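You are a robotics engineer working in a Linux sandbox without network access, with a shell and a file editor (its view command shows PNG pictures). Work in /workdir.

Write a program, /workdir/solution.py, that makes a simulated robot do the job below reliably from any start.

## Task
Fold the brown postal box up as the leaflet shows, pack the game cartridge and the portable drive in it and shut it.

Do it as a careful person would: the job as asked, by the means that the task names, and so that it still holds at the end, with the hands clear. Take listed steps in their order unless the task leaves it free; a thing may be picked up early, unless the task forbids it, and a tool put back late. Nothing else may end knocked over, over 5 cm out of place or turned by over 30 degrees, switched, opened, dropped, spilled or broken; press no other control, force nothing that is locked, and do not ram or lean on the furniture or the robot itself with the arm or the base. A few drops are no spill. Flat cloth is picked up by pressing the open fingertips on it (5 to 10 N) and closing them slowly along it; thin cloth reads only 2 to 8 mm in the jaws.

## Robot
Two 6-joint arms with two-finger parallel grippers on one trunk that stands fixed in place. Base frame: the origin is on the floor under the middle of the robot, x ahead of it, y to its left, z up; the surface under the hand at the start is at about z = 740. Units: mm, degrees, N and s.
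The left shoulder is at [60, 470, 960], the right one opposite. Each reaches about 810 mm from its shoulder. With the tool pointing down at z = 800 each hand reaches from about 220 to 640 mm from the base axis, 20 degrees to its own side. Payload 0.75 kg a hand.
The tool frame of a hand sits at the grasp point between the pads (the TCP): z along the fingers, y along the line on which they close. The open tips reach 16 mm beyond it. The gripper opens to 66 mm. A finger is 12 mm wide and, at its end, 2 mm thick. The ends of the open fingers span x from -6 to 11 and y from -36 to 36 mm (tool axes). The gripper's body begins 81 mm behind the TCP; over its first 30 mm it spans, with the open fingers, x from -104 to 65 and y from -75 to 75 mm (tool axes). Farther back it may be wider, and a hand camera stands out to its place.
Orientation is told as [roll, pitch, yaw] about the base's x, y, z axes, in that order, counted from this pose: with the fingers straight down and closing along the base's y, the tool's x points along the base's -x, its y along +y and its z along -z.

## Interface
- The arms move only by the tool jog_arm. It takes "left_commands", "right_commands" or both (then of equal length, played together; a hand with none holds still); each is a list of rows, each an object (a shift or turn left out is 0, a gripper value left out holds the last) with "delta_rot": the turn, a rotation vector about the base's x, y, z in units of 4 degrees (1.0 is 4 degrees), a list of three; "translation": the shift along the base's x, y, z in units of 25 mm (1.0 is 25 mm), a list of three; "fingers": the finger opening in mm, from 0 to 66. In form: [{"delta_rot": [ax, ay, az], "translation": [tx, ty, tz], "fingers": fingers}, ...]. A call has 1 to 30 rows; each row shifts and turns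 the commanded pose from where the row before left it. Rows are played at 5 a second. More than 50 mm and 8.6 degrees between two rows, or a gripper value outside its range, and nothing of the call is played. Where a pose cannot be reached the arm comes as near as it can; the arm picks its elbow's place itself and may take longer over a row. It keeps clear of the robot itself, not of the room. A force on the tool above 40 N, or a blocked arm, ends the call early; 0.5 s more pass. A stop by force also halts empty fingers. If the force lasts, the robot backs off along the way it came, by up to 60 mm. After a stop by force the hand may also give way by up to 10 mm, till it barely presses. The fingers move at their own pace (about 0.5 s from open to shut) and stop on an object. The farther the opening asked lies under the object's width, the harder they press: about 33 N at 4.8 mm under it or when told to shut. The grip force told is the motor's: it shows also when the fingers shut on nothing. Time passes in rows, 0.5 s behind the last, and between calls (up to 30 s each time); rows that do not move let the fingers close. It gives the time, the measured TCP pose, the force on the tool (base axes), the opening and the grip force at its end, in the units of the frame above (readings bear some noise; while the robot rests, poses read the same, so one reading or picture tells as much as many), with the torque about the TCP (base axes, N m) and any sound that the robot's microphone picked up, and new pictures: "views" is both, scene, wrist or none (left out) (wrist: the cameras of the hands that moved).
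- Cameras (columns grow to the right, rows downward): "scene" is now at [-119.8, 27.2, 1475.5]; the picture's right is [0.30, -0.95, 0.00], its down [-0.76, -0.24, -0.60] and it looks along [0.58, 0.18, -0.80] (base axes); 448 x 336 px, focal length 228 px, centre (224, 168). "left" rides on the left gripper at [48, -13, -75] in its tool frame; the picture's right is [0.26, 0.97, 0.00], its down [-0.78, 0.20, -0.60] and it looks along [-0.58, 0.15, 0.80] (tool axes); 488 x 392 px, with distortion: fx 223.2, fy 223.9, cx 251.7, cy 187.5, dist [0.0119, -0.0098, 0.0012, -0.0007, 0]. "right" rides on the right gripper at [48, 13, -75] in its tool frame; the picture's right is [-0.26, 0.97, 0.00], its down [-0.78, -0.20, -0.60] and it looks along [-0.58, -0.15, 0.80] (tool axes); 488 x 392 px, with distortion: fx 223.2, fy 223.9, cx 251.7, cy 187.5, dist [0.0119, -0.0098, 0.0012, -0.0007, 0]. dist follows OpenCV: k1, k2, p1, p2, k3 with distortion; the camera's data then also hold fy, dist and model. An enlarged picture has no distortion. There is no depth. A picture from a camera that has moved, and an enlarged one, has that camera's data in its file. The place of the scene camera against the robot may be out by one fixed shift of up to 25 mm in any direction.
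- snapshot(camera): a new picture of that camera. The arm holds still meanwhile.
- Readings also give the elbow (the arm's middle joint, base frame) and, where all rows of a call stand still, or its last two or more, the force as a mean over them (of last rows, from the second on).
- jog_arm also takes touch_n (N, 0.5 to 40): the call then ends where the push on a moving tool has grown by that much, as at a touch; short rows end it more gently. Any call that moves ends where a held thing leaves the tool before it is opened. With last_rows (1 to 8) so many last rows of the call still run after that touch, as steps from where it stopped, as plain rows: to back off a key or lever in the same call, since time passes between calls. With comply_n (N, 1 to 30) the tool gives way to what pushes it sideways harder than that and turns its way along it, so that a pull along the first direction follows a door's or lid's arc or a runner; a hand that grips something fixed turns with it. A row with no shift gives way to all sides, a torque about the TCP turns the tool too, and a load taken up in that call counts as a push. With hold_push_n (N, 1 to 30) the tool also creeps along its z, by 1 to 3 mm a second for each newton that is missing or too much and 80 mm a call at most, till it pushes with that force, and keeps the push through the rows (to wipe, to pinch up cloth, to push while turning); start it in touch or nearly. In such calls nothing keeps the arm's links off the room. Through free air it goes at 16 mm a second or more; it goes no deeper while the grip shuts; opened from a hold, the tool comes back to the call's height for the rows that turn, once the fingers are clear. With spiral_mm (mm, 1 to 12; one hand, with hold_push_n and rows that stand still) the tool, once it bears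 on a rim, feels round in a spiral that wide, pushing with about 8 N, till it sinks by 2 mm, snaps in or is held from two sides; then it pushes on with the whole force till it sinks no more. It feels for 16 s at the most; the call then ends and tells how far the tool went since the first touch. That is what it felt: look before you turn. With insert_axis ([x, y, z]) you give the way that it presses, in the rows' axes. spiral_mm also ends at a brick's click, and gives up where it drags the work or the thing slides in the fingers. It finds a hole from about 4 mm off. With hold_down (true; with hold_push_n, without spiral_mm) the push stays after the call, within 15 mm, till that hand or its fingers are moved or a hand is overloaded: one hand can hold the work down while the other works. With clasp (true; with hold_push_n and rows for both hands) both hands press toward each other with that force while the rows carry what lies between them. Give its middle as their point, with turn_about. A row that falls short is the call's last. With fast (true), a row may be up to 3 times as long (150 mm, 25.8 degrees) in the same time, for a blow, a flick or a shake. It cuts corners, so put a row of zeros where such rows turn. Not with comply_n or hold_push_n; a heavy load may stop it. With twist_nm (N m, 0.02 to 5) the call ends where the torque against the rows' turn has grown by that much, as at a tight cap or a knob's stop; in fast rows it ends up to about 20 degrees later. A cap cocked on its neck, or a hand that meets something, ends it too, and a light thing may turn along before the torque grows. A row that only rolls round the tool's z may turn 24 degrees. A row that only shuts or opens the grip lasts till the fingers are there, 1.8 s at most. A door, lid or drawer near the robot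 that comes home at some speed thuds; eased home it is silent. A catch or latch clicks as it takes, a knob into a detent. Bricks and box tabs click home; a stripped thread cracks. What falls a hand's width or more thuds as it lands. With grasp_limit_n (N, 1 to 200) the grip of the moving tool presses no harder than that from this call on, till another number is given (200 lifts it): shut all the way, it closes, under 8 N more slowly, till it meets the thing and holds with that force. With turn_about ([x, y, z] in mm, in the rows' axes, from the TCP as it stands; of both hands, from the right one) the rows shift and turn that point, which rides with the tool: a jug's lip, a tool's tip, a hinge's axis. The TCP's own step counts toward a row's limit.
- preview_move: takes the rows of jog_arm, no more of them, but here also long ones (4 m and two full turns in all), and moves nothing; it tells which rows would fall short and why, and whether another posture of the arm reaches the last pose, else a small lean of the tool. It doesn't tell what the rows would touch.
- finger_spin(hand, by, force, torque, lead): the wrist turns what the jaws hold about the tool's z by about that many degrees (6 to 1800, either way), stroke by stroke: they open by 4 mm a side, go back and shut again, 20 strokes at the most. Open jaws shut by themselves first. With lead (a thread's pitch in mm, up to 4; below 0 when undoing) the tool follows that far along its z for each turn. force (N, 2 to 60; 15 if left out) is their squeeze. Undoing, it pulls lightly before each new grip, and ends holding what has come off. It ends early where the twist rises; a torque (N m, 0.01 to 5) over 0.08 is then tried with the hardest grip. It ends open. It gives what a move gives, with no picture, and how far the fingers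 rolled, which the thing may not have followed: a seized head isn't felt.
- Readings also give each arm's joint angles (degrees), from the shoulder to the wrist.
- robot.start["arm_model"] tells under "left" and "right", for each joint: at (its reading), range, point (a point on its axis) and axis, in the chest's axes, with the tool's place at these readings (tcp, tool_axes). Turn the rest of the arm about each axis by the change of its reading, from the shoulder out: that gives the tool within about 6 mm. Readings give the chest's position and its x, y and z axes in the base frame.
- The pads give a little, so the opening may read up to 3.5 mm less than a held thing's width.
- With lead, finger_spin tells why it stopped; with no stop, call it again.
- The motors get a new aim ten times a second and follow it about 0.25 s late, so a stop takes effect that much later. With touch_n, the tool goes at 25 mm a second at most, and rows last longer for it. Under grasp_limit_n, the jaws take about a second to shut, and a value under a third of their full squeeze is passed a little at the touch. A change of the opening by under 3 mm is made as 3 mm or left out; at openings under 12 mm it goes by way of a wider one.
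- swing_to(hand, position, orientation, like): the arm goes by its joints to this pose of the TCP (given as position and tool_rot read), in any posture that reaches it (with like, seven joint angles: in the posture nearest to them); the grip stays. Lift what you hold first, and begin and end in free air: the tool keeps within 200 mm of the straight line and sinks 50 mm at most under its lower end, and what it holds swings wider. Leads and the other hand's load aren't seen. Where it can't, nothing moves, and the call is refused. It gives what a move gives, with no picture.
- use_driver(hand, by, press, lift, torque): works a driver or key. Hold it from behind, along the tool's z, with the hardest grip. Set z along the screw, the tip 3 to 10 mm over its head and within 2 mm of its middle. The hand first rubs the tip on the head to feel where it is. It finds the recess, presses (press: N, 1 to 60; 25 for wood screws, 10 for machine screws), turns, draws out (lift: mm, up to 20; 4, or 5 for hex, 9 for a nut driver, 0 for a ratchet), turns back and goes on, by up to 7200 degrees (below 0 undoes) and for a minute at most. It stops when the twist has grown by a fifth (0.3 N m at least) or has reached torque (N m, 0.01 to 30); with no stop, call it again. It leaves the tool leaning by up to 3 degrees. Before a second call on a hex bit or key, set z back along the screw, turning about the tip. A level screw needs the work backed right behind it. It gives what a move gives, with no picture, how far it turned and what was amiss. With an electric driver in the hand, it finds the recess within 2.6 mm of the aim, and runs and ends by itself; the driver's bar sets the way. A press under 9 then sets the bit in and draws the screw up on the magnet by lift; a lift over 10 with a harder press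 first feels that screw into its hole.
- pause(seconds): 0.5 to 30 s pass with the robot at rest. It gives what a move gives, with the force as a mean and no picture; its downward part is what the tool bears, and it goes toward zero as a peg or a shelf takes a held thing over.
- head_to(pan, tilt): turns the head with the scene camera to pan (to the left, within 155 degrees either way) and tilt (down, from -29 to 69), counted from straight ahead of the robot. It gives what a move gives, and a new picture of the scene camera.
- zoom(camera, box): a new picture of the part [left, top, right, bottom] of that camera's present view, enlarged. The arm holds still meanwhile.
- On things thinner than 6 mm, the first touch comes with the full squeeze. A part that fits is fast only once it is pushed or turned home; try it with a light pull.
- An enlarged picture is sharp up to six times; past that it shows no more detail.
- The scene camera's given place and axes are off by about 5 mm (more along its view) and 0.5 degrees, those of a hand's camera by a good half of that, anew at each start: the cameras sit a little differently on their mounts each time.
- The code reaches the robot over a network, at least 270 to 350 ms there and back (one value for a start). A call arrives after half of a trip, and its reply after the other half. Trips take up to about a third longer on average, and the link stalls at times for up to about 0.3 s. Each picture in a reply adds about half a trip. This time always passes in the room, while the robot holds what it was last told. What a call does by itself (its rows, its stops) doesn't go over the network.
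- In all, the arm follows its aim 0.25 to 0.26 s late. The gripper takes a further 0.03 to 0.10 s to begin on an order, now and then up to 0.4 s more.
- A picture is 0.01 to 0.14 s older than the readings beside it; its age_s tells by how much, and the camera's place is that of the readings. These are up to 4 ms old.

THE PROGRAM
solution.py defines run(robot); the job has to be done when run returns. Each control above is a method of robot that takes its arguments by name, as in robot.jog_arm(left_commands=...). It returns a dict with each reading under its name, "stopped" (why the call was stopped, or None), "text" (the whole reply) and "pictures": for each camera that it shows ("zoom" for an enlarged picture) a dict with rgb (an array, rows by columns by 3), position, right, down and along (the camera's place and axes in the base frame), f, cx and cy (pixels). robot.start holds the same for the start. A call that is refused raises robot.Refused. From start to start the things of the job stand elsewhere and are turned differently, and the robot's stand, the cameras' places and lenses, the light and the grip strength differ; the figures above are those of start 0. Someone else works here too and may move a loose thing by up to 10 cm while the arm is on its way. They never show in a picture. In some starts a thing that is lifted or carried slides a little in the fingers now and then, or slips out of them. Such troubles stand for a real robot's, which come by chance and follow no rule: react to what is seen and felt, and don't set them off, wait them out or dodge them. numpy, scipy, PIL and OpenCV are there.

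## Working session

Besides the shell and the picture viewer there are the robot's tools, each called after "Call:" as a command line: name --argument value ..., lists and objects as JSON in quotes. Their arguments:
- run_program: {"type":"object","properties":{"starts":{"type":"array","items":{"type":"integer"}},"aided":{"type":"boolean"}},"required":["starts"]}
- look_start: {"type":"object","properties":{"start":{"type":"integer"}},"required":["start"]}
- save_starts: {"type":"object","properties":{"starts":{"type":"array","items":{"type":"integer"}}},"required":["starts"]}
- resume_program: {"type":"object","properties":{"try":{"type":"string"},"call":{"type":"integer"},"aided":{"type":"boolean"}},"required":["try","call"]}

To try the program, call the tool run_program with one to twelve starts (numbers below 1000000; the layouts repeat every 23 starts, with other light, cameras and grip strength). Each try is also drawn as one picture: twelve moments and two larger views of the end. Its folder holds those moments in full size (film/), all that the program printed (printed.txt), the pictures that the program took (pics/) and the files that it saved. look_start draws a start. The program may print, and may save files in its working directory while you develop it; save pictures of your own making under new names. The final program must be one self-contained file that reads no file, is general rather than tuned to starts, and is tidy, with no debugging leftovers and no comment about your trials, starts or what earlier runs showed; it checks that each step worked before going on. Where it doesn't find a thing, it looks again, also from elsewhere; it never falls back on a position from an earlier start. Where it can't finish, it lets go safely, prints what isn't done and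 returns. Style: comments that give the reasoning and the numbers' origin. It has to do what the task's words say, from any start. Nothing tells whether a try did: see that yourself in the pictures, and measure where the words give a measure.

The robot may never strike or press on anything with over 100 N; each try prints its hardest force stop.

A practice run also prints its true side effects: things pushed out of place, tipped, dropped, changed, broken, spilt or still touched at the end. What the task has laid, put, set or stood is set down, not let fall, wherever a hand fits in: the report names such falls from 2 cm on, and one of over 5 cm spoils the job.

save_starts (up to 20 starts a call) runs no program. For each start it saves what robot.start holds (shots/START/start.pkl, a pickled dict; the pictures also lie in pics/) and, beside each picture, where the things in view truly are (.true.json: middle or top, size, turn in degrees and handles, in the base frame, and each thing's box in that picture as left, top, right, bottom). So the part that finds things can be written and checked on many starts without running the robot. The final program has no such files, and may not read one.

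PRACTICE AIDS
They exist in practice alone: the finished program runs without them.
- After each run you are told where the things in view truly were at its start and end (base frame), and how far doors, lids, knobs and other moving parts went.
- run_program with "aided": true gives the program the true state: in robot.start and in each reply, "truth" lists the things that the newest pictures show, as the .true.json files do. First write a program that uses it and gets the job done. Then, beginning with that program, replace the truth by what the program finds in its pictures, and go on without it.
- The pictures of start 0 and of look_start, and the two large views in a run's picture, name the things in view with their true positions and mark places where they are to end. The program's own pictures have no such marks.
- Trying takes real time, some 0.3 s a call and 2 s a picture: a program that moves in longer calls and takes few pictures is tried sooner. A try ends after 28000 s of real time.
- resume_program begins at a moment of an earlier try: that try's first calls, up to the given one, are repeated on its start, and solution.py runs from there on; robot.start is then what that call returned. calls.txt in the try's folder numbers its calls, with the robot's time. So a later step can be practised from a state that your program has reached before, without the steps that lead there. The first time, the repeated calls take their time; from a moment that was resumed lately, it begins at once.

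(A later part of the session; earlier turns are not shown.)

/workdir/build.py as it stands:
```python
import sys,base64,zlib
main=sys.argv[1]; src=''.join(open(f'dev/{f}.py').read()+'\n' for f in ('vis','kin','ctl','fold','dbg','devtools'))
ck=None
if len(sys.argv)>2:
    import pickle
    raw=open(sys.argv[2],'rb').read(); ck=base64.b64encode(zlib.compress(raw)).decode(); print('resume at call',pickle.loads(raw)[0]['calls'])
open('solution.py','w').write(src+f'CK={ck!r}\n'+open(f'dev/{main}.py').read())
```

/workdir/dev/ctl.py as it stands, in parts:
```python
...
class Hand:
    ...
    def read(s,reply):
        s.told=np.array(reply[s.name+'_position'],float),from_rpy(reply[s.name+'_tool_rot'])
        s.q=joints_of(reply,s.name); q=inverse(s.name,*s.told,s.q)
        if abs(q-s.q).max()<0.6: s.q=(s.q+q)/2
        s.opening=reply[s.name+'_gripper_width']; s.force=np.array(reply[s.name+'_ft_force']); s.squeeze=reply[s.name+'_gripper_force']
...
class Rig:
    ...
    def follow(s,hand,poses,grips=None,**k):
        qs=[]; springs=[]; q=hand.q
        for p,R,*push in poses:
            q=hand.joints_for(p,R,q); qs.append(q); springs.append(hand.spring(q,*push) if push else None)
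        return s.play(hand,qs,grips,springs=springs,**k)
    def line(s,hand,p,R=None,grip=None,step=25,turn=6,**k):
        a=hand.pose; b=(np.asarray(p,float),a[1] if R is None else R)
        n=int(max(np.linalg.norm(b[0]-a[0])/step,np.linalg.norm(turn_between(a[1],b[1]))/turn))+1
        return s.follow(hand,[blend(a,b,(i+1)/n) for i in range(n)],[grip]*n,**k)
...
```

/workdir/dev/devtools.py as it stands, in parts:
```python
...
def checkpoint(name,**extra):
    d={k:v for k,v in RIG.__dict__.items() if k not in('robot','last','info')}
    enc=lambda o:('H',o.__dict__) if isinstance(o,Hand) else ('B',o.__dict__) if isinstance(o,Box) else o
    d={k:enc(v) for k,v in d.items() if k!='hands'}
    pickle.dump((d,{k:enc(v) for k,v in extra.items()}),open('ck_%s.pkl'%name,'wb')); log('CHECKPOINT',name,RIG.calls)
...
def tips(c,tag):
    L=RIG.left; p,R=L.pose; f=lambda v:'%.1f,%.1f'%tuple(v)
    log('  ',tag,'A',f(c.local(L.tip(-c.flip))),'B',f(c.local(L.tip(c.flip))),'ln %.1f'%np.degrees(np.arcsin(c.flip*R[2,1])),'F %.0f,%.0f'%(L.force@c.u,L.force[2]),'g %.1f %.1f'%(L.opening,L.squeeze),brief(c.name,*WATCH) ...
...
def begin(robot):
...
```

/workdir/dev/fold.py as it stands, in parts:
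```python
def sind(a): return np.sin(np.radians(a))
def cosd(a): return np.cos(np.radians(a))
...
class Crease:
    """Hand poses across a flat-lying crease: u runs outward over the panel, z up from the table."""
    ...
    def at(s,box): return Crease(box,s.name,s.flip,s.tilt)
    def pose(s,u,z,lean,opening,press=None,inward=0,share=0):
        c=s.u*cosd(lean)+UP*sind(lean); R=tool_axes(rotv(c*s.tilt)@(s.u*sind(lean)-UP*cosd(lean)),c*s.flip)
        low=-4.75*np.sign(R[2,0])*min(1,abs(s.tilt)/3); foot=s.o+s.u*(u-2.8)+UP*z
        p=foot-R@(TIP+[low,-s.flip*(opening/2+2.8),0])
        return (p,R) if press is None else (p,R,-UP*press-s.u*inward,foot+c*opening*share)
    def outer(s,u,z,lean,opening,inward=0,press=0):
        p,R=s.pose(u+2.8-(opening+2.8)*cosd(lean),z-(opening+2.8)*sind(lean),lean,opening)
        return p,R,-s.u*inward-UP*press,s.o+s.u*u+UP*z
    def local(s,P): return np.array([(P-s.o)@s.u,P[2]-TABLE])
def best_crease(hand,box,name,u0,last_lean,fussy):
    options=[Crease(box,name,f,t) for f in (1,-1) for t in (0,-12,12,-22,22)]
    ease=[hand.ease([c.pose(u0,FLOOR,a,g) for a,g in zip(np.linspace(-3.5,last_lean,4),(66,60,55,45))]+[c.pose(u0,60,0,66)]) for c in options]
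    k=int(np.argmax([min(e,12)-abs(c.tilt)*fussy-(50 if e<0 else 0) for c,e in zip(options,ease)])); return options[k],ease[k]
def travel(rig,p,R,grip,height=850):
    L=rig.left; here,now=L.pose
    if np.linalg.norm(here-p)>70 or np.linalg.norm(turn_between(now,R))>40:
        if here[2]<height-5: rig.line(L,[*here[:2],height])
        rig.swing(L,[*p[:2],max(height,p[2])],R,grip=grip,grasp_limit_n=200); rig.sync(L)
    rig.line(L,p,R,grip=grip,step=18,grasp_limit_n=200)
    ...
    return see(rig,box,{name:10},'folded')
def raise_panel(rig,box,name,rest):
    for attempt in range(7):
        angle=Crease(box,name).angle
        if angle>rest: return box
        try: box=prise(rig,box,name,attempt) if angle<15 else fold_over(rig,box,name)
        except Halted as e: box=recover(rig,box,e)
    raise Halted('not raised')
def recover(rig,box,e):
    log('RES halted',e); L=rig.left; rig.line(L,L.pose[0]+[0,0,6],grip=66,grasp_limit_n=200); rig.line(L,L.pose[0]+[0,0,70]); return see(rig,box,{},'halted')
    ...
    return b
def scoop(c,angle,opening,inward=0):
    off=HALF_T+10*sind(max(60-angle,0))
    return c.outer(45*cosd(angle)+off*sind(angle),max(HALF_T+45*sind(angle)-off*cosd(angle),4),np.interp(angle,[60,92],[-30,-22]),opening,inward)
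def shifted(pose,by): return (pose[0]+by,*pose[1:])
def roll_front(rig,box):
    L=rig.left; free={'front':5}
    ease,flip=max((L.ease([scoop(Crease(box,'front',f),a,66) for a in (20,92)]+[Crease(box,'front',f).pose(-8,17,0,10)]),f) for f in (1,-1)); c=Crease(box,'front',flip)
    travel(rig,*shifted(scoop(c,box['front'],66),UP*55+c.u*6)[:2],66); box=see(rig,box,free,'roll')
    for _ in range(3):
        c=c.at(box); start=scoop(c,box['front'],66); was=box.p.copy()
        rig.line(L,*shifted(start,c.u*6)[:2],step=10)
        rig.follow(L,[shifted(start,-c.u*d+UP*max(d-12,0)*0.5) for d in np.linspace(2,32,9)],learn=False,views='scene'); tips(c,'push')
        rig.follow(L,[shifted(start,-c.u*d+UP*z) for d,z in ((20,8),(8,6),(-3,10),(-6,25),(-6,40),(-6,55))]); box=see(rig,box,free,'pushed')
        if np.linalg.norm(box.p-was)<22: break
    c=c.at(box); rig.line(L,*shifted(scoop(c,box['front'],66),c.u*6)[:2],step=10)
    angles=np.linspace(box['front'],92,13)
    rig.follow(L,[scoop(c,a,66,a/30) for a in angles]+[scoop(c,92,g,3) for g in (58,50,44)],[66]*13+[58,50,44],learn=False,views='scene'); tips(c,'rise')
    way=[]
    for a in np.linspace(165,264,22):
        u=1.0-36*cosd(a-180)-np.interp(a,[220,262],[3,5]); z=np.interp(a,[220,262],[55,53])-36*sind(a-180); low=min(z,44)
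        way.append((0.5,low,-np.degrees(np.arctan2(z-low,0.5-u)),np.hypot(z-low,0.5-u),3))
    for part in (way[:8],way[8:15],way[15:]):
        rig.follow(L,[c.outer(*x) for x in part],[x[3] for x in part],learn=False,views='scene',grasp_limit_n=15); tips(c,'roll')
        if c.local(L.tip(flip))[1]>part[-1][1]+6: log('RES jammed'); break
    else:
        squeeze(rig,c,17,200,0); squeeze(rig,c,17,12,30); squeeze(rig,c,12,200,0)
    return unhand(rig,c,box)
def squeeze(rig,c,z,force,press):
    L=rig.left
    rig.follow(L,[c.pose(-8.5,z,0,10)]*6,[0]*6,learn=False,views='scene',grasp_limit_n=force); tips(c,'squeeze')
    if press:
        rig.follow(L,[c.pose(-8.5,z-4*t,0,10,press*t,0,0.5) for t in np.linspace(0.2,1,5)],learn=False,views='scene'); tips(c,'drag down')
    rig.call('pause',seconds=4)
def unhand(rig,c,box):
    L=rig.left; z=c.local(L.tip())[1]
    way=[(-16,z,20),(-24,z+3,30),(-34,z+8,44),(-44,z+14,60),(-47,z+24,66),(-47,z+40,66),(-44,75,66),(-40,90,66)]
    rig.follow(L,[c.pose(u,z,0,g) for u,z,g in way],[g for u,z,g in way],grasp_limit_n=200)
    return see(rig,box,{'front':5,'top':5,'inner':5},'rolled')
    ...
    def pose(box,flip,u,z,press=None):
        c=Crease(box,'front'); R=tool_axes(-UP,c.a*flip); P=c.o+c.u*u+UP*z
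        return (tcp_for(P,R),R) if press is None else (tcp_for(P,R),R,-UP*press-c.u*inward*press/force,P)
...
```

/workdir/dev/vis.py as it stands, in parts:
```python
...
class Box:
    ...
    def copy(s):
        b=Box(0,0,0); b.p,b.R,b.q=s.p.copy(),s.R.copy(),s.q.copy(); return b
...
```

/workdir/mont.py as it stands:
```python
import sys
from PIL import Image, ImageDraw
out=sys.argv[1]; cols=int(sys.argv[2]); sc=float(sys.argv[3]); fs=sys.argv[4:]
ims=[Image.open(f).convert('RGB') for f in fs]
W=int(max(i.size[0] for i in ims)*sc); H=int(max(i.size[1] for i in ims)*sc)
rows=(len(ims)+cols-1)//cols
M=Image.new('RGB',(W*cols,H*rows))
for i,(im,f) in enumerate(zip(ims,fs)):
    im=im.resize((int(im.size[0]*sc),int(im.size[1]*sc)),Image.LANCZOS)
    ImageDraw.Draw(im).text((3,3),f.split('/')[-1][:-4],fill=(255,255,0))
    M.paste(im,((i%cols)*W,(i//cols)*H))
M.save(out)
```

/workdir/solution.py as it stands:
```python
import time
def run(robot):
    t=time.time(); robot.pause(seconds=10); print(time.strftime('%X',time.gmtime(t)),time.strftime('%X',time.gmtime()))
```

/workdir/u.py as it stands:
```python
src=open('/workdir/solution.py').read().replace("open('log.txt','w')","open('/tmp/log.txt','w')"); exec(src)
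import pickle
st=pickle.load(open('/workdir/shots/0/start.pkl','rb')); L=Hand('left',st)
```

Call:
resume_program --try "runs/052_start2" --call 2

```text
start 2: the program ran to its end; ended at 16 s after 1 calls; force stops 0; side effects: none; picture: runs/054_start2/film.png
truly, at the start (base frame, mm): brown postal box middle [459.0, 327.0, 741.0], turned 29.0 degrees; game cartridge middle [341.0, 6.0, 748.0], turned -138.0 degrees; brown postal box inside top [458.0, 328.0, 743.0], turned 29.0 degrees; portable drive middle [514.0, 60.0, 748.0], turned -163.0 degrees; video plug middle [430.0, -102.0, 745.0], turned -90.0 degrees; video lead middle [310.0, -130.0, 743.0]; brown postal box back wall middle [416.0, 404.0, 741.0], turned to -0.0 degrees (shut 90.0, open 0.0); video plug middle [430.0, -158.0, 745.0], turned -90.0 degrees; brown postal box lid middle [376.0, 476.0, 741.0], turned to -0.0 degrees (shut 90.0, open 0.0); brown postal box right back ear middle [513.0, 457.0, 741.0], turned to 0.0 degrees (shut 90.0, open 0.0); brown postal box left back ear middle [320.0, 350.0, 741.0], turned to 0.0 degrees (shut 90.0, open 0.0); brown postal box right lid wing middle [461.0, 527.0, 741.0], turned to 0.0 degrees (shut 90.0, open 0.0); brown postal box left lid wing middle [287.0, 430.0, 741.0], turned to 0.0 degrees (shut 90.0, open 0.0); brown postal box right side middle [556.0, 381.0, 741.0], turned to -0.0 degrees (shut 90.0, open 0.0); brown postal box left side middle [362.0, 273.0, 741.0], turned to -0.0 degrees (shut 90.0, open 0.0); brown postal box left front ear middle [406.0, 194.0, 741.0], turned to -0.0 degrees (shut 90.0, open 0.0)
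truly, at the end (base frame, mm): brown postal box middle [459.0, 327.0, 741.0], turned 29.0 degrees; game cartridge middle [341.0, 6.0, 748.0], turned -138.0 degrees; brown postal box inside top [458.0, 328.0, 743.0], turned 29.0 degrees; portable drive middle [514.0, 60.0, 748.0], turned -163.0 degrees; brown postal box back wall middle [416.0, 404.0, 741.0], turned to -0.0 degrees (shut 90.0, open 0.0); brown postal box left side middle [362.0, 273.0, 741.0], turned to -0.0 degrees (shut 90.0, open 0.0); brown postal box front wall middle [502.0, 250.0, 741.0], turned to -0.0 degrees (shut 90.0, open 0.0); brown postal box wall top middle [515.0, 226.0, 741.0], turned to -0.0 degrees (shut 90.0, open 0.0); brown postal box left back ear middle [320.0, 350.0, 741.0], turned to 0.0 degrees (shut 90.0, open 0.0); brown postal box left front ear middle [406.0, 194.0, 741.0], turned to -0.0 degrees (shut 90.0, open 0.0); brown postal box right side middle [556.0, 381.0, 741.0], turned to -0.0 degrees (shut 90.0, open 0.0); brown postal box inner wall middle [529.0, 202.0, 741.0], turned to 0.0 degrees (shut 90.0, open 0.0); brown postal box right back ear middle [513.0, 457.0, 741.0], turned to 0.0 degrees (shut 90.0, open 0.0); brown postal box right front ear middle [599.0, 302.0, 741.0], turned to -0.0 degrees (shut 90.0, open 0.0); brown postal box lid middle [376.0, 476.0, 741.0], turned to -0.0 degrees (shut 90.0, open 0.0); brown postal box left lid wing middle [287.0, 430.0, 741.0], turned to 0.0 degrees (shut 90.0, open 0.0)
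truly, parts that move: brown postal box back wall turns from 90 (shut) to 0 (open) degrees: -0 at the start, -0 to -0 on the way, -0 at the end; brown postal box lid turns from 90 (shut) to 0 (open) degrees: -0 at the start, -0 to -0 on the way, -0 at the end; brown postal box right back ear turns from 90 (shut) to 0 (open) degrees: 0 at the start, 0 to 0 on the way, 0 at the end; brown postal box left back ear turns from 90 (shut) to 0 (open) degrees: 0 at the start, 0 to 0 on the way, 0 at the end; brown postal box right lid wing turns from 90 (shut) to 0 (open) degrees: 0 at the start, 0 to 0 on the way, 0 at the end; brown postal box left lid wing turns from 90 (shut) to 0 (open) degrees: 0 at the start, 0 to 0 on the way, 0 at the end; brown postal box right side turns from 90 (shut) to 0 (open) degrees: -0 at the start, -0 to -0 on the way, -0 at the end; brown postal box left side turns from 90 (shut) to 0 (open) degrees: -0 at the start, -0 to -0 on the way, -0 at the end
00:37:29 00:37:38
```

Call:
resume_program --try "runs/052_start7" --call 2

```text
start 7: the program ran to its end; ended at 16 s after 1 calls; force stops 0; side effects: none; picture: runs/055_start7/film.png
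truly, at the start (base frame, mm): brown postal box middle [360.0, 288.0, 741.0], turned -62.0 degrees; game cartridge middle [339.0, -12.0, 748.0], turned 168.0 degrees; brown postal box inside top [361.0, 288.0, 743.0], turned -62.0 degrees; portable drive middle [506.0, 93.0, 748.0], turned -80.0 degrees; video plug middle [430.0, -102.0, 745.0], turned -90.0 degrees; video lead middle [310.0, -130.0, 743.0]; brown postal box right front ear middle [333.0, 148.0, 741.0], turned to -0.0 degrees (shut 90.0, open 0.0); video plug middle [430.0, -158.0, 745.0], turned -90.0 degrees; brown postal box right side middle [412.0, 190.0, 741.0], turned to 0.0 degrees (shut 90.0, open 0.0); brown postal box left back ear middle [385.0, 426.0, 741.0], turned to 0.0 degrees (shut 90.0, open 0.0); brown postal box left side middle [308.0, 385.0, 741.0], turned to 0.0 degrees (shut 90.0, open 0.0); network plug middle [434.0, -235.0, 746.0], turned -90.0 degrees; brown postal box inner wall middle [234.0, 220.0, 741.0], turned to -0.0 degrees (shut 90.0, open 0.0); brown postal box wall top middle [258.0, 233.0, 741.0], turned to -0.0 degrees (shut 90.0, open 0.0); brown postal box left lid wing middle [466.0, 457.0, 741.0], turned to 0.0 degrees (shut 90.0, open 0.0); brown postal box back wall middle [438.0, 329.0, 741.0], turned to -0.0 degrees (shut 90.0, open 0.0)
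truly, at the end (base frame, mm): brown postal box middle [360.0, 288.0, 741.0], turned -62.0 degrees; game cartridge middle [339.0, -12.0, 748.0], turned 168.0 degrees; brown postal box inside top [361.0, 288.0, 743.0], turned -62.0 degrees; portable drive middle [506.0, 93.0, 748.0], turned -80.0 degrees; brown postal box back wall middle [438.0, 329.0, 741.0], turned to -0.0 degrees (shut 90.0, open 0.0); brown postal box front wall middle [282.0, 246.0, 741.0], turned to -0.0 degrees (shut 90.0, open 0.0); brown postal box right side middle [412.0, 190.0, 741.0], turned to 0.0 degrees (shut 90.0, open 0.0); brown postal box left side middle [308.0, 385.0, 741.0], turned to 0.0 degrees (shut 90.0, open 0.0); brown postal box wall top middle [258.0, 233.0, 741.0], turned to -0.0 degrees (shut 90.0, open 0.0); brown postal box right back ear middle [489.0, 231.0, 741.0], turned to 0.0 degrees (shut 90.0, open 0.0); brown postal box left back ear middle [385.0, 426.0, 741.0], turned to 0.0 degrees (shut 90.0, open 0.0); brown postal box right front ear middle [333.0, 148.0, 741.0], turned to -0.0 degrees (shut 90.0, open 0.0); brown postal box left front ear middle [228.0, 343.0, 741.0], turned to -0.0 degrees (shut 90.0, open 0.0); brown postal box inner wall middle [234.0, 220.0, 741.0], turned to -0.0 degrees (shut 90.0, open 0.0); brown postal box lid middle [511.0, 368.0, 741.0], turned to -0.0 degrees (shut 90.0, open 0.0); brown postal box right lid wing middle [560.0, 281.0, 741.0], turned to 0.0 degrees (shut 90.0, open 0.0)
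truly, parts that move: brown postal box right front ear turns from 90 (shut) to 0 (open) degrees: -0 at the start, -0 to -0 on the way, -0 at the end; brown postal box right side turns from 90 (shut) to 0 (open) degrees: 0 at the start, 0 to 0 on the way, 0 at the end; brown postal box left back ear turns from 90 (shut) to 0 (open) degrees: 0 at the start, 0 to 0 on the way, 0 at the end; brown postal box left side turns from 90 (shut) to 0 (open) degrees: 0 at the start, 0 to 0 on the way, 0 at the end; brown postal box inner wall turns from 90 (shut) to 0 (open) degrees: -0 at the start, -0 to -0 on the way, -0 at the end; brown postal box wall top turns from 90 (shut) to 0 (open) degrees: -0 at the start, -0 to -0 on the way, -0 at the end; brown postal box left lid wing turns from 90 (shut) to 0 (open) degrees: 0 at the start, 0 to 0 on the way, 0 at the end; brown postal box back wall turns from 90 (shut) to 0 (open) degrees: -0 at the start, -0 to -0 on the way, -0 at the end
00:38:22 00:38:36
```

```bash
cd /workdir && cp dev/fold.py dev/fold_052.py && python3 - <<'E'
s=open('dev/fold.py').read()
a=s.index('def scoop('); b=s.index('def squeeze(')
s=s[:a]+'''def shifted(pose,by): return (pose[0]+by,*pose[1:])
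def apex_of(c,box): return c.local(box.at('top',(0,-119.1,0)))+[2,0]
def roll_front(rig,box):
    L=rig.left; free={'front':5}
    ease,flip=max((L.ease([Crease(box,'front',f).outer(*x) for x in ((45,38,0,66),(2,38,-30,66),(2,17,0,10))]),f) for f in (1,-1)); c=Crease(box,'front',flip)
    u,z=apex_of(c,box); z=min(z-4,39)
    travel(rig,*c.outer(u+7,92,0,66)[:2],66); box=see(rig,box,free,'roll')
    for _ in range(4):
        c=c.at(box); u=apex_of(c,box)[0]; was=box.p.copy()
        rig.line(L,*c.outer(u+6,z,0,66)[:2],step=12)
        rig.follow(L,[c.outer(u-d,z-d/15,0,66) for d in np.linspace(-2,30,8)],learn=False,views='scene'); tips(c,'push')
        rig.follow(L,[c.outer(u-d,z-2,0,66) for d in (22,12,3,-3,-6)]); box=see(rig,box,free,'pushed')
        if np.linalg.norm(box.p-was)<20: break
    c=c.at(box); u=apex_of(c,box)[0]
    rig.follow(L,[c.outer(x,z-1,0,66,2*t) for t,x in zip(np.linspace(0,1,9),np.linspace(u+2,0.5,9))],learn=False,views='scene'); tips(c,'rise'); z-=2
    rig.follow(L,[c.outer(0.5,z,a,66,2) for a in np.linspace(0,-32,7)[1:]]+[c.outer(0.5,z,-32,g,2) for g in (58,51,46)],[66]*6+[58,51,46],learn=False,views='scene'); tips(c,'lean')
    way=[]
    for a in np.linspace(168,264,22):
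        u=1.0-36*cosd(a-180)-np.interp(a,[220,262],[3,5]); h=np.interp(a,[220,262],[55,53])-36*sind(a-180); low=min(h,z)
        way.append((0.5,low,-np.degrees(np.arctan2(h-low,0.5-u)),np.hypot(h-low,0.5-u),2))
    for part in (way[:8],way[8:14],way[14:19]):
        rig.follow(L,[c.outer(*x) for x in part],[x[3] for x in part],learn=False,views='scene',grasp_limit_n=15); tips(c,'roll')
        if c.local(L.tip(flip))[1]>part[-1][1]+6: log('RES jammed'); break
    else:
        squeeze(rig,c,19,200,0); squeeze(rig,c,19,12,26); squeeze(rig,c,12,200,0)
    return unhand(rig,c,box)
'''+s[b:]
open('dev/fold.py','w').write(s)
E
cat > dev/p5.py <<'E'
LIMIT=1200
def run(robot):
    rig,ex=begin(robot); box=ex['box']; items=ex['items']; L=rig.left
    latched=lambda b:b['top']>75 and b['front']+b['top']+b['inner']>260
    WATCH[:]=['top','inner','front ear-','front ear+','back']
    try:
        box=raise_panel(rig,box,'front',43)
        for step in (roll_front,press_top):
            try: box=step(rig,box)
            except Halted as e: box=recover(rig,box,e)
            log('RES front',box['front'],box['top'],box['inner'])
            if latched(box): break
        checkpoint('rolled',box=box,items=items); WATCH[:]=[]
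    except Halted as e: say('HALT',e)
E
sed -i "s/^def raise_panel(rig,box,name,rest):/def raise_panel(rig,box,name,rest):/" dev/fold.py
grep -n "\[209\]\|\[203\]\|\[198\]" runs/052_start16/log.txt | cut -c1-250; python3 build.py p5 runs/052_start16/ck_front.pkl && python3 - <<'E'
exec(open('u.py').read())
b=Box(410,335,0)
for n,a in (('front',20),('inner',90)): b[n]=a
c=Crease(b,'front'); print(c.angle,c.length,c.edge)
b['front']=50; c=Crease(b,'front'); print(c.angle,apex_of(c,b))
for f in (1,-1): print(L.ease([Crease(b,'front',f).outer(*x) for x in ((45,38,0,66),(2,38,-30,66),(2,17,0,10))]), best_crease(L,b,'front',-20,45,0.25)[1])
E
```

```text
86:[198] see prised 249 0.71 [428.8 298.3] -53.9 | T (428,298,742,-54,t0) inner=88.1 front=20.7 front ear+=88.9 front ear-=88.1 side+=78.9 side-=78.2 back ear+=87.7 back ear-=87.8 
87:[198] RES front S 14 tilt 0 HELD 45 54.6>50.8/12.5 rest 20.9
88:[198] drag side- 1 1 15
89:[203] see wall 142 0.81 [427.5 298.7] -54.1 | T (428,298,742,-54,t0) side-=78.2 back ear-=87.8 front ear-=88.1 front=20.7 front ear+=88.9 back ear+=87.7 side+=78.9 
90:[209] see dragged 147 0.87 [404.4 334.2] -0.6 | T (405,335,742,0,t0) side-=85.8 back ear-=87.8 front ear-=88.1 front=20.5 front ear+=88.9 back ear+=87.7 side+=78.9 
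91:[209] CHECKPOINT front 209
resume at call 209
19.99999999999995 55.10000000000001 [52.3 18.9]
50.00000000000003 [37.4 43.7]
24.47371136729555 20.533907557212103
28.002903268804403 20.533907557212103
```

Call:
resume_program --try "runs/052_start16" --call 209 --aided true

```text
start 16: the program ran to its end; ended at 556 s after 53 calls; force stops 0; side effects: none; picture: runs/056_start16/film.png
truly, at the start (base frame, mm): brown postal box middle [317.0, 251.0, 741.0], turned -84.0 degrees; game cartridge middle [335.0, 34.0, 748.0], turned -109.0 degrees; brown postal box inside top [319.0, 251.0, 743.0], turned -84.0 degrees; portable drive middle [608.0, 94.0, 748.0], turned 127.0 degrees; brown postal box left side middle [306.0, 361.0, 741.0], turned to 0.0 degrees (shut 90.0, open 0.0); brown postal box left back ear middle [394.0, 369.0, 741.0], turned to 0.0 degrees (shut 90.0, open 0.0); left lock ring middle [439.0, -820.0, 774.0], turned -90.0 degrees; new stick module middle [439.0, -820.0, 775.0], turned -89.0 degrees; brown postal box left front ear middle [217.0, 352.0, 741.0], turned to -0.0 degrees (shut 90.0, open 0.0); brown postal box left lid wing middle [481.0, 367.0, 741.0], turned to 0.0 degrees (shut 90.0, open 0.0); gamepad faceplate middle [445.0, -840.0, 776.0], turned -90.0 degrees; modular gamepad shell middle [428.0, -840.0, 761.0], turned -90.0 degrees; right lock ring middle [439.0, -860.0, 774.0], turned -90.0 degrees; right stick module middle [439.0, -860.0, 775.0], turned -91.0 degrees; brown postal box back wall middle [405.0, 259.0, 741.0], turned to -0.0 degrees (shut 90.0, open 0.0); brown postal box front wall middle [229.0, 242.0, 741.0], turned to -0.0 degrees (shut 90.0, open 0.0)
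truly, at the end (base frame, mm): brown postal box middle [410.0, 378.0, 742.0], turned -2.0 degrees; game cartridge middle [335.0, 34.0, 748.0], turned -109.0 degrees; brown postal box inside top [410.0, 379.0, 743.0], turned -2.0 degrees; portable drive middle [608.0, 94.0, 748.0], turned 127.0 degrees; brown postal box inner wall middle [407.0, 299.0, 799.0], turned to 88.5 degrees (shut 90.0, open 0.0); brown postal box front wall middle [407.0, 299.0, 761.0], turned to 52.3 degrees (shut 90.0, open 0.0); brown postal box right front ear middle [468.0, 315.0, 769.0], turned to 89.3 degrees (shut 90.0, open 0.0); brown postal box left front ear middle [348.0, 319.0, 768.0], turned to 88.6 degrees (shut 90.0, open 0.0); brown postal box right side middle [499.0, 374.0, 765.0], turned to 82.9 degrees (shut 90.0, open 0.0); brown postal box left side middle [321.0, 381.0, 766.0], turned to 84.9 degrees (shut 90.0, open 0.0); brown postal box right back ear middle [475.0, 437.0, 769.0], turned to 87.6 degrees (shut 90.0, open 0.0); brown postal box left back ear middle [350.0, 442.0, 768.0], turned to 87.7 degrees (shut 90.0, open 0.0); brown postal box back wall middle [413.0, 466.0, 742.0], turned to -0.0 degrees (shut 90.0, open 0.0); brown postal box lid middle [416.0, 549.0, 742.0], turned to -0.0 degrees (shut 90.0, open 0.0); brown postal box right lid wing middle [516.0, 548.0, 742.0], turned to 0.4 degrees (shut 90.0, open 0.0); brown postal box left lid wing middle [317.0, 555.0, 742.0], turned to 0.2 degrees (shut 90.0, open 0.0)
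truly, parts that move: brown postal box left side turns from 90 (shut) to 0 (open) degrees: 0 at the start, 0 to 144 on the way, 84.9 at the end; brown postal box left back ear turns from 90 (shut) to 0 (open) degrees: 0 at the start, -21.9 to 157.1 on the way, 87.7 at the end; brown postal box left front ear turns from 90 (shut) to 0 (open) degrees: -0 at the start, -21.9 to 149.6 on the way, 88.6 at the end; brown postal box left lid wing turns from 90 (shut) to 0 (open) degrees: 0 at the start, 0 to 0.2 on the way, 0.2 at the end; brown postal box back wall turns from 90 (shut) to 0 (open) degrees: -0 at the start, -1 to 0.9 on the way, -0 at the end; brown postal box front wall turns from 90 (shut) to 0 (open) degrees: -0 at the start, -0.2 to 91.1 on the way, 52.3 at the end; brown postal box lid turns from 90 (shut) to 0 (open) degrees: -0 at the start, -0.2 to 0.2 on the way, -0 at the end; brown postal box right side turns from 90 (shut) to 0 (open) degrees: 0 at the start, 0 to 142.7 on the way, 82.9 at the end
```

```bash
cd /workdir && cut -c1-250 runs/056_start16/log.txt
```

```text
[209] front over flip -1 tilt 0 ease 20.76
[214] see again 265 0.80 [406.2 336.4] -0.1 | T (405,335,742,0,t0) inner=88.0 front=20.5 front ear-=88.1 front ear+=88.9 side-=85.8 side+=78.9 back ear-=87.8 back ear+=87.7 
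[217]    press A -11.2,2.3 B 54.7,2.8 ln 0.4 F -2,14 g 65.9 0.0 
[219] RES halted stopped in row 10 (left hand): the held thing left the tool; the commanded pose is now the measured one
[222] see halted 105 0.88 [408.3 347.8] -2.1 | T (407,349,742,-2,t0) inner=88.2 front ear+=88.6 front=29.9 front ear-=87.8 side+=78.9 side-=85.6 back ear+=87.6 back ear-=87.7 
[222] front over flip -1 tilt 0 ease 20.88
[226] see again 263 0.73 [407.5 350.3] -2.1 | T (407,349,742,-2,t0) inner=88.2 front=29.9 front ear+=88.6 front ear-=87.8 side-=85.6 side+=78.9 back ear+=87.6 back ear-=87.7 
[229]    press A -15.6,1.8 B 50.3,1.9 ln 0.0 F -0,15 g 65.9 0.0 
[231]    lean 42 48.5 A -17.8,3.6 B 15.0,33.5 ln 42.3 F 8,18 g 44.5 0.1 
[234] see folded 137 0.79 [404.8 352.9] -2.9 | T (406,353,742,-3,t0) inner=88.0 front=51.8 front ear+=89.3 front ear-=88.5 side+=78.9 side-=85.5 back ear+=87.6 back ear-=87.7 
[236] see roll 161 0.89 [406.  354.1] -2.9 | T (406,353,742,-3,t0) inner=88.0 front=51.8 front ear+=89.3 front ear-=88.5 side-=85.5 side+=78.9 back ear+=87.6 back ear-=87.7 
[238]    push A -57.5,37.8 B 8.4,37.9 ln 0.0 F 5,-3 g 65.9 0.8 (407,377,741,-3,t0) inner=87.9 top=1.4 back=0.0 
[240] see pushed 100 0.95 [406.6 378. ] -2.9 | T (408,377,741,-3,t0) inner=87.9 side+=78.9 side-=85.5 back ear+=87.6 back ear-=87.7 
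[242]    push A -55.9,38.4 B 10.0,38.8 ln 0.3 F 5,-4 g 65.9 0.7 (408,377,741,-3,t0) inner=87.9 top=1.3 front=80.5 back=0.0 
[244] see pushed 123 0.98 [408.1 378.6] -2.7 | T (409,377,742,-3,t0) inner=87.9 front=51.8 side-=85.4 side+=78.9 back ear-=87.7 back ear+=87.6 
[245]    rise A -64.2,39.0 B 1.6,38.7 ln -0.3 F 8,-4 g 65.9 0.1 (410,378,742,-2,t0) inner=87.9 top=1.3 front=90.5 back=0.3 
[246]    lean A -39.4,64.6 B -0.4,39.9 ln -32.3 F -1,4 g 46.2 1.6 (413,378,742,-2,t1) top=1.3 inner=87.9 front=91.1 back=0.9 
[247]    roll A -36.2,48.9 B 1.1,42.5 ln -9.8 F 7,4 g 37.8 2.5 (412,378,741,-2,t0) inner=98.0 top=2.2 front=90.8 back=0.0 
[248]    roll A -30.9,40.0 B 1.6,39.7 ln -0.4 F 1,21 g 32.5 14.6 (412,378,741,-2,t0) inner=110.8 top=6.5 front=89.9 back=0.0 
[248] RES jammed
[250] see rolled 179 0.82 [409.9 378.5] -2.3 | T (410,377,741,-2,t0) inner=88.2 front=52.3 side-=85.0 side+=82.9 back ear-=87.7 back ear+=87.6 
[250] RES front 52.30 1.20 88.20
[254] see press 284 0.27 [411.7 376.9] -2.1 | T (410,377,741,-2,t0) inner=88.2 front=52.3 front ear-=88.4 front ear+=87.9 side-=85.0 side+=82.9 back ear-=87.7 
[257]    press [ 0.9 56.4] [ 7.7 -5.4 -0.5] (410,378,741,-2,t0) inner=95.1 front=87.0 front ear-=89.2 front ear+=89.1 back=0.1 
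[258]    press [-3.7 55.6] [ 1.2 -4.3 20.1] (410,378,741,-2,t0) inner=102.8 front=90.6 front ear-=90.3 front ear+=90.5 back=0.1 
[259]    press [-4.2 55.1] [-1.1 -4.3 36.2] (410,378,741,-2,t0) inner=109.2 front=90.6 front ear-=90.5 front ear+=90.7 back=0.1 
[262] see pressed 269 0.38 [410.3 377.4] -2.0 | T (410,378,742,-2,t0) inner=88.5 front=52.3 front ear+=89.3 front ear-=88.6 side+=82.9 side-=84.9 back ear+=87.6 back ear-=87.7 
[262] RES front 52.30 1.20 88.50
[262] CHECKPOINT rolled 262
```

```bash
cd /workdir && ls runs/056_start16/pics | tail -30; ls runs/056_start16/; python3 - <<'E'
import cv2,glob
fs=sorted(glob.glob('/workdir/runs/056_start16/pics/*scene.png'))
print(fs)
ims=[cv2.resize(cv2.imread(f)[70:190,120:270],None,fx=4,fy=4,interpolation=cv2.INTER_CUBIC) for f in fs[-6:-2]]
import numpy as np
cv2.imwrite('/tmp/a.png',np.vstack([np.hstack(ims[:2]),np.hstack(ims[2:])]))
E
python3 mont.py /tmp/b.png 3 1 runs/056_start16/v244* runs/056_start16/v250* runs/056_start16/v254*
```

```text
278_left.json
278_left.png
280_scene.json
280_scene.png
282_left.json
282_left.png
284_scene.json
284_scene.png
286_left.json
286_left.png
287_scene.json
287_scene.png
288_scene.json
288_scene.png
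289_scene.json
289_scene.png
290_scene.json
290_scene.png
292_left.json
292_left.png
296_left.json
296_left.png
299_scene.json
299_scene.png
300_scene.json
300_scene.png
301_scene.json
301_scene.png
304_left.json
304_left.png
calls.txt
ck_rolled.pkl
film
film.png
log.txt
pics
printed.txt
s214_again.pkl
s222_halted.pkl
s226_again.pkl
s234_folded.pkl
s236_roll.pkl
s240_pushed.pkl
s244_pushed.pkl
s250_rolled.pkl
s254_press.pkl
s262_pressed.pkl
solution.py
v214_again.png
v222_halted.png
v226_again.png
v234_folded.png
v236_roll.png
v240_pushed.png
v244_pushed.png
v250_rolled.png
v254_press.png
v262_pressed.png
['/workdir/runs/056_start16/pics/280_scene.png', '/workdir/runs/056_start16/pics/284_scene.png', '/workdir/runs/056_start16/pics/287_scene.png', '/workdir/runs/056_start16/pics/288_scene.png', '/workdir/runs/056_start16/pics/289_scene.png', '/workdir/runs/056_start16/pics/290_scene.png', '/workdir/runs/056_start16/pics/299_scene.png', '/workdir/runs/056_start16/pics/300_scene.png', '/workdir/runs/056_start16/pics/301_scene.png']
```

View /tmp/b.png

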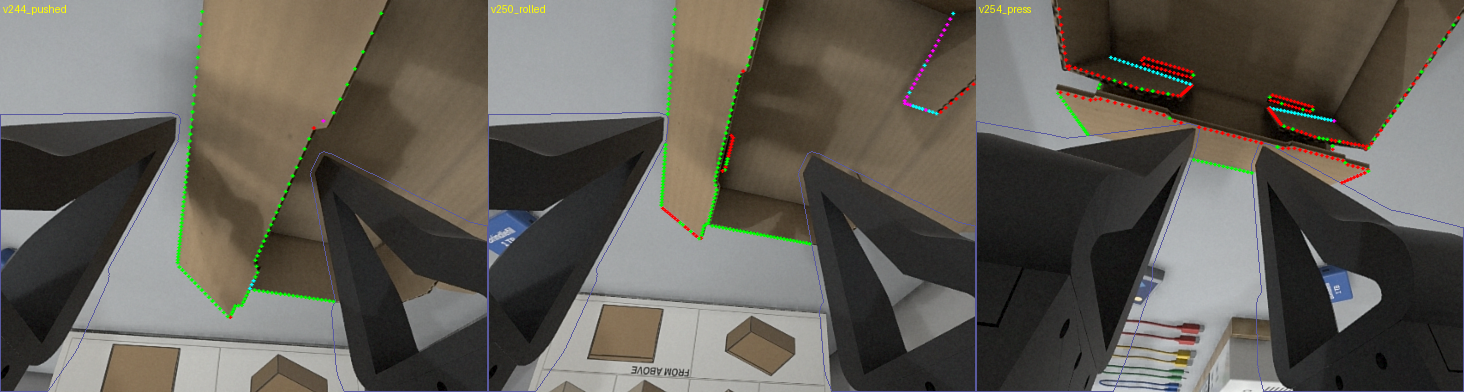

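```bash
cd /workdir && for s in 16 7; do grep -A7 "over flip" runs/052_start$s/log.txt | grep -v "see \(above\|again\|wall\)" | cut -c1-190 | head -48; done
```

```text
[22] side- over flip 1 tilt 12 ease 19.39
[27]    press A -17.0,3.5 B 48.6,3.7 ln 0.2 F -1,12 g 65.7 0.1 
[29]    lean 35 48.8 A -17.1,4.6 B 17.1,37.0 ln 43.4 F 12,23 g 47.2 5.8 
[32] see folded 220 0.98 [318.4 248.5] -82.8 | T (319,248,741,-83,t0) side-=42.7 
[32] side- over flip 1 tilt 12 ease 19.39
[35]    press A -25.8,4.0 B 39.9,4.1 ln 0.1 F -1,14 g 65.7 0.1 
[37]    lean 58 40.1 A -25.5,4.4 B -1.0,27.7 ln 43.5 F 14,22 g 33.8 0.1 
[38]    shut 28.2 A -25.1,4.4 B -7.4,21.5 ln 43.9 F 13,24 g 24.6 0.0 
[39]    shut 11.5 A -25.0,4.8 B -15.1,14.3 ln 43.9 F 14,27 g 13.7 9.0 
[42] see folded 162 0.94 [319.4 245.7] -82.9 | T (320,245,741,-83,t0) side-=85.1 back ear-=-6.9 front ear-=-6.9 
[42] drag side- 1 1 15
--
[72] side+ over flip -1 tilt 0 ease 15.33
[75]    press A -19.5,3.4 B 46.4,3.3 ln -0.1 F -2,15 g 65.9 0.1 
[77]    lean 40 48.0 A -19.0,5.4 B 13.2,35.6 ln 43.1 F 6,15 g 44.3 0.0 
[80] see folded 224 0.91 [390.8 350.8] -79.6 | T (391,352,741,-80,t0) side+=46.6 side-=84.4 back ear-=-6.9 front ear-=-6.9 
[80] side+ over flip -1 tilt 0 ease 15.96
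[83]    press A -29.7,3.3 B 36.2,3.3 ln 0.0 F -6,15 g 65.9 1.1 
[85]    lean 58 42.7 A -28.4,5.1 B 0.4,31.8 ln 42.7 F 7,17 g 39.3 0.0 
[86]    shut 32.8 A -29.1,5.4 B -6.8,26.3 ln 43.1 F 7,14 g 30.7 0.1 
[87]    shut 13.5 A -28.5,5.6 B -17.0,16.4 ln 43.4 F 7,18 g 15.8 8.0 
[90] see folded 152 0.98 [389.8 353.4] -79.3 | T (390,354,741,-79,t0) side+=84.3 back ear+=-4.3 front ear+=-4.4 side-=84.3 back ear-=-6.9 front ear-=-6.9 
[90] drag side- 1 1 15
--
[162] top over flip -1 tilt 0 ease 11.13
[165]    press A -13.0,1.7 B 52.9,2.2 ln 0.4 F -2,13 g 65.9 0.0 
[167]    lean 24 53.0 A -13.4,3.4 B 23.2,36.2 ln 41.8 F 8,19 g 49.1 0.0 
[170] see folded 168 0.71 [416.3 293.8] -47.7 | T (418,295,742,-48,t0) inner=32.0 front ear+=89.1 front ear-=88.2 side+=78.9 side-=78.2 back ear+=87.7 back ear-=87.8 
[170] top over flip -1 tilt 0 ease 14.57
[173]    press A -17.8,1.5 B 48.1,1.9 ln 0.3 F -1,13 g 65.9 0.7 
[175]    lean 44 45.7 A -17.9,3.1 B 11.9,29.5 ln 41.6 F 9,18 g 39.9 0.0 
[178] see folded 175 0.76 [417.2 294.5] -48.2 | T (419,295,742,-48,t0) inner=44.8 front ear+=89.0 front ear-=88.2 side+=78.9 side-=78.2 back ear+=87.7 back ear-=87.8 
[178] top over flip -1 tilt 0 ease 19.35
[181]    press A -23.2,1.1 B 42.7,1.5 ln 0.4 F -1,9 g 65.9 0.1 
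[183]    lean 58 39.1 A -23.8,3.0 B 1.4,25.2 ln 41.4 F 8,19 g 33.6 0.1 
[184]    shut 27.6 A -24.7,2.7 B -6.2,19.3 ln 41.8 F 9,22 g 24.8 0.0 
[185]    shut 3.5 A -23.5,2.9 B -15.9,9.9 ln 42.3 F 12,28 g 10.3 10.9 
[188] see folded 179 0.28 [420.7 297.9] -48.9 | T (420,298,742,-49,t0) inner=87.8 front ear+=89.0 front ear-=88.2 side+=78.9 side-=78.2 back ear+=87.7 back ear-=87.8 
[188] CHECKPOINT vee 188
--
[296] wing- over flip -1 tilt 0 ease 14.01
[299]    press A -25.5,1.6 B 40.4,2.2 ln 0.5 F 2,12 g 65.9 0.4 
[301]    lean 58 38.4 A -24.7,2.5 B 0.2,25.3 ln 42.4 F 12,20 g 33.8 0.2 
[302]    shut 28.5 A -24.8,2.8 B -6.0,20.2 ln 42.8 F 14,22 g 25.6 0.1 
[303]    shut 12.7 A -24.6,2.9 B -17.2,9.8 ln 42.5 F 10,21 g 10.1 0.0 
[306] see folded 391 0.62 [401.2 293.6] -43.4 | T (400,294,741,-43,t0) wing-=90.9 back ear-=87.7 back=4.2 side-=85.5 back ear+=87.6 front ear-=88.4 side+=82.2 front=37.4 inner=91.4 
[314]    down A -4.7,2.2 B 47.1,-1.2 ln -3.8 F 3,18 g 51.9 0.0 
--
[22] side- over flip 1 tilt 12 ease 19.39
[27]    press A -17.1,3.6 B 48.4,3.7 ln 0.1 F 2,19 g 65.5 0.0 
[29]    lean 36 48.2 A -18.9,4.3 B 12.3,34.2 ln 43.7 F 13,24 g 43.3 0.0 
[32] see folded 206 0.98 [365.7 285.9] -60.4 | T (366,285,741,-60,t0) side-=48.0 
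[32] side- over flip 1 tilt 12 ease 19.39
[35]    press A -28.1,3.5 B 37.4,3.9 ln 0.4 F 3,16 g 65.5 0.8 
[37]    lean 58 41.5 A -28.9,4.1 B -2.0,29.7 ln 43.6 F 15,20 g 37.1 0.0 
[38]    shut 31.0 A -28.9,4.3 B -9.6,22.9 ln 44.0 F 15,22 g 26.9 0.0 
[39]    shut 12.7 A -28.1,4.7 B -17.6,15.1 ln 44.6 F 17,25 g 14.8 9.3 
[42] see folded 177 0.90 [368.7 282.1] -60.9 | T (369,281,742,-61,t0) side-=86.2 back ear-=-10.7 front ear-=-10.7 
[42] drag side- 1 1 15
--
[90] side+ over flip -1 tilt 0 ease 20.51
[93]    press A -19.3,3.1 B 46.1,3.5 ln 0.4 F -0,15 g 65.5 0.5 
[95]    lean 41 47.5 A -19.9,4.2 B 6.7,28.3 ln 42.0 F 6,12 g 35.9 0.1 
[98] see folded 230 0.90 [401.6 347.4] -86.7 | T (402,349,741,-87,t0) side+=47.9 side-=84.4 back ear-=-10.7 front ear-=-10.7 
[98] side+ over flip -1 tilt 0 ease 20.41
[101]    press A -29.5,2.8 B 36.4,2.8 ln 0.0 F -6,12 g 65.9 0.5 
[103]    lean 58 42.4 A -30.3,3.6 B -2.7,28.7 ln 42.2 F 6,16 g 37.4 0.1 
[104]    shut 31.4 A -30.6,3.5 B -9.5,23.1 ln 42.8 F 5,19 g 28.9 0.1 
[105]    shut 13.4 A -29.8,4.2 B -18.7,14.5 ln 43.0 F 5,17 g 15.2 7.5 
[108] see folded 201 0.92 [401.6 352.3] -87.2 | T (402,352,741,-87,t0) side+=85.1 back ear+=-6.6 front ear+=-6.6 side-=84.4 back ear-=-10.7 front ear-=-10.7 
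[108] drag side- 1 1 15
--
[180] top over flip -1 tilt -12 ease 14.81
[183]    press A -14.3,3.3 B 51.6,3.5 ln 0.2 F 0,16 g 65.9 0.6 
[185]    lean 26 53.4 A -21.2,7.5 B 14.2,38.6 ln 41.1 F 11,27 g 47.2 0.0 
[188] see folded 233 0.64 [424.5 295.9] -52.7 | T (426,298,742,-53,t0) inner=31.7 front ear+=90.1 front ear-=87.8 side+=85.7 side-=80.4 back ear+=89.6 back ear-=86.7 
[188] top over flip -1 tilt 0 ease 15.33
[193]    press A -17.1,1.5 B 48.8,1.7 ln 0.2 F -1,12 g 65.9 0.0 
[195]    lean 45 45.0 A -17.6,1.8 B 12.2,28.1 ln 41.4 F 10,20 g 39.8 0.0 
[198] see folded 184 0.64 [425.1 297.4] -52.8 | T (426,298,742,-53,t0) inner=47.1 front ear+=89.9 front ear-=87.7 side+=85.7 side-=80.4 back ear+=89.6 back ear-=86.7 
[198] top over flip -1 tilt 0 ease 21.54
[201]    press A -24.8,1.3 B 41.1,1.6 ln 0.3 F -1,12 g 65.9 0.1 
[203]    lean 58 40.0 A -25.7,1.3 B 0.9,24.7 ln 41.4 F 10,18 g 35.5 0.1 
[204]    shut 29.1 A -26.9,1.3 B -7.5,18.8 ln 41.9 F 10,22 g 26.1 0.0 
[205]    shut 3.5 A -25.3,1.0 B -17.6,8.1 ln 42.4 F 14,27 g 10.5 9.9 
[208] see folded 225 0.81 [433.2 302.9] -53.7 | T (432,302,742,-54,t0) inner=88.4 front ear+=89.7 front ear-=87.6 side+=85.6 side-=80.4 back ear+=89.6 back ear-=86.6 
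[208] top over flip -1 tilt 0 ease 21.59
[211]    press A -31.0,1.1 B 34.9,1.5 ln 0.4 F -0,11 g 65.9 0.7 
[213]    lean 78 27.1 A -31.5,1.0 B -14.4,16.3 ln 41.6 F 10,20 g 23.0 0.1 
[214]    shut 17.4 A -31.5,1.3 B -20.5,11.1 ln 41.8 F 10,21 g 14.8 0.0 
[215]    shut 3.5 A -31.0,0.9 B -23.8,7.5 ln 42.6 F 13,26 g 9.8 9.7 
[218] see folded 256 0.76 [435.  303.2] -53.9 | T (434,303,742,-54,t0) inner=92.6 front ear+=89.6 front ear-=87.6 side+=85.6 side-=80.4 back ear+=89.6 back ear-=86.6 
[218] CHECKPOINT vee 218
--
[327] wing- over flip -1 tilt 0 ease 14.30
[332]    press A 1.7,3.0 B 67.1,6.7 ln 3.3 F -0,3 g 65.5 0.2 
```

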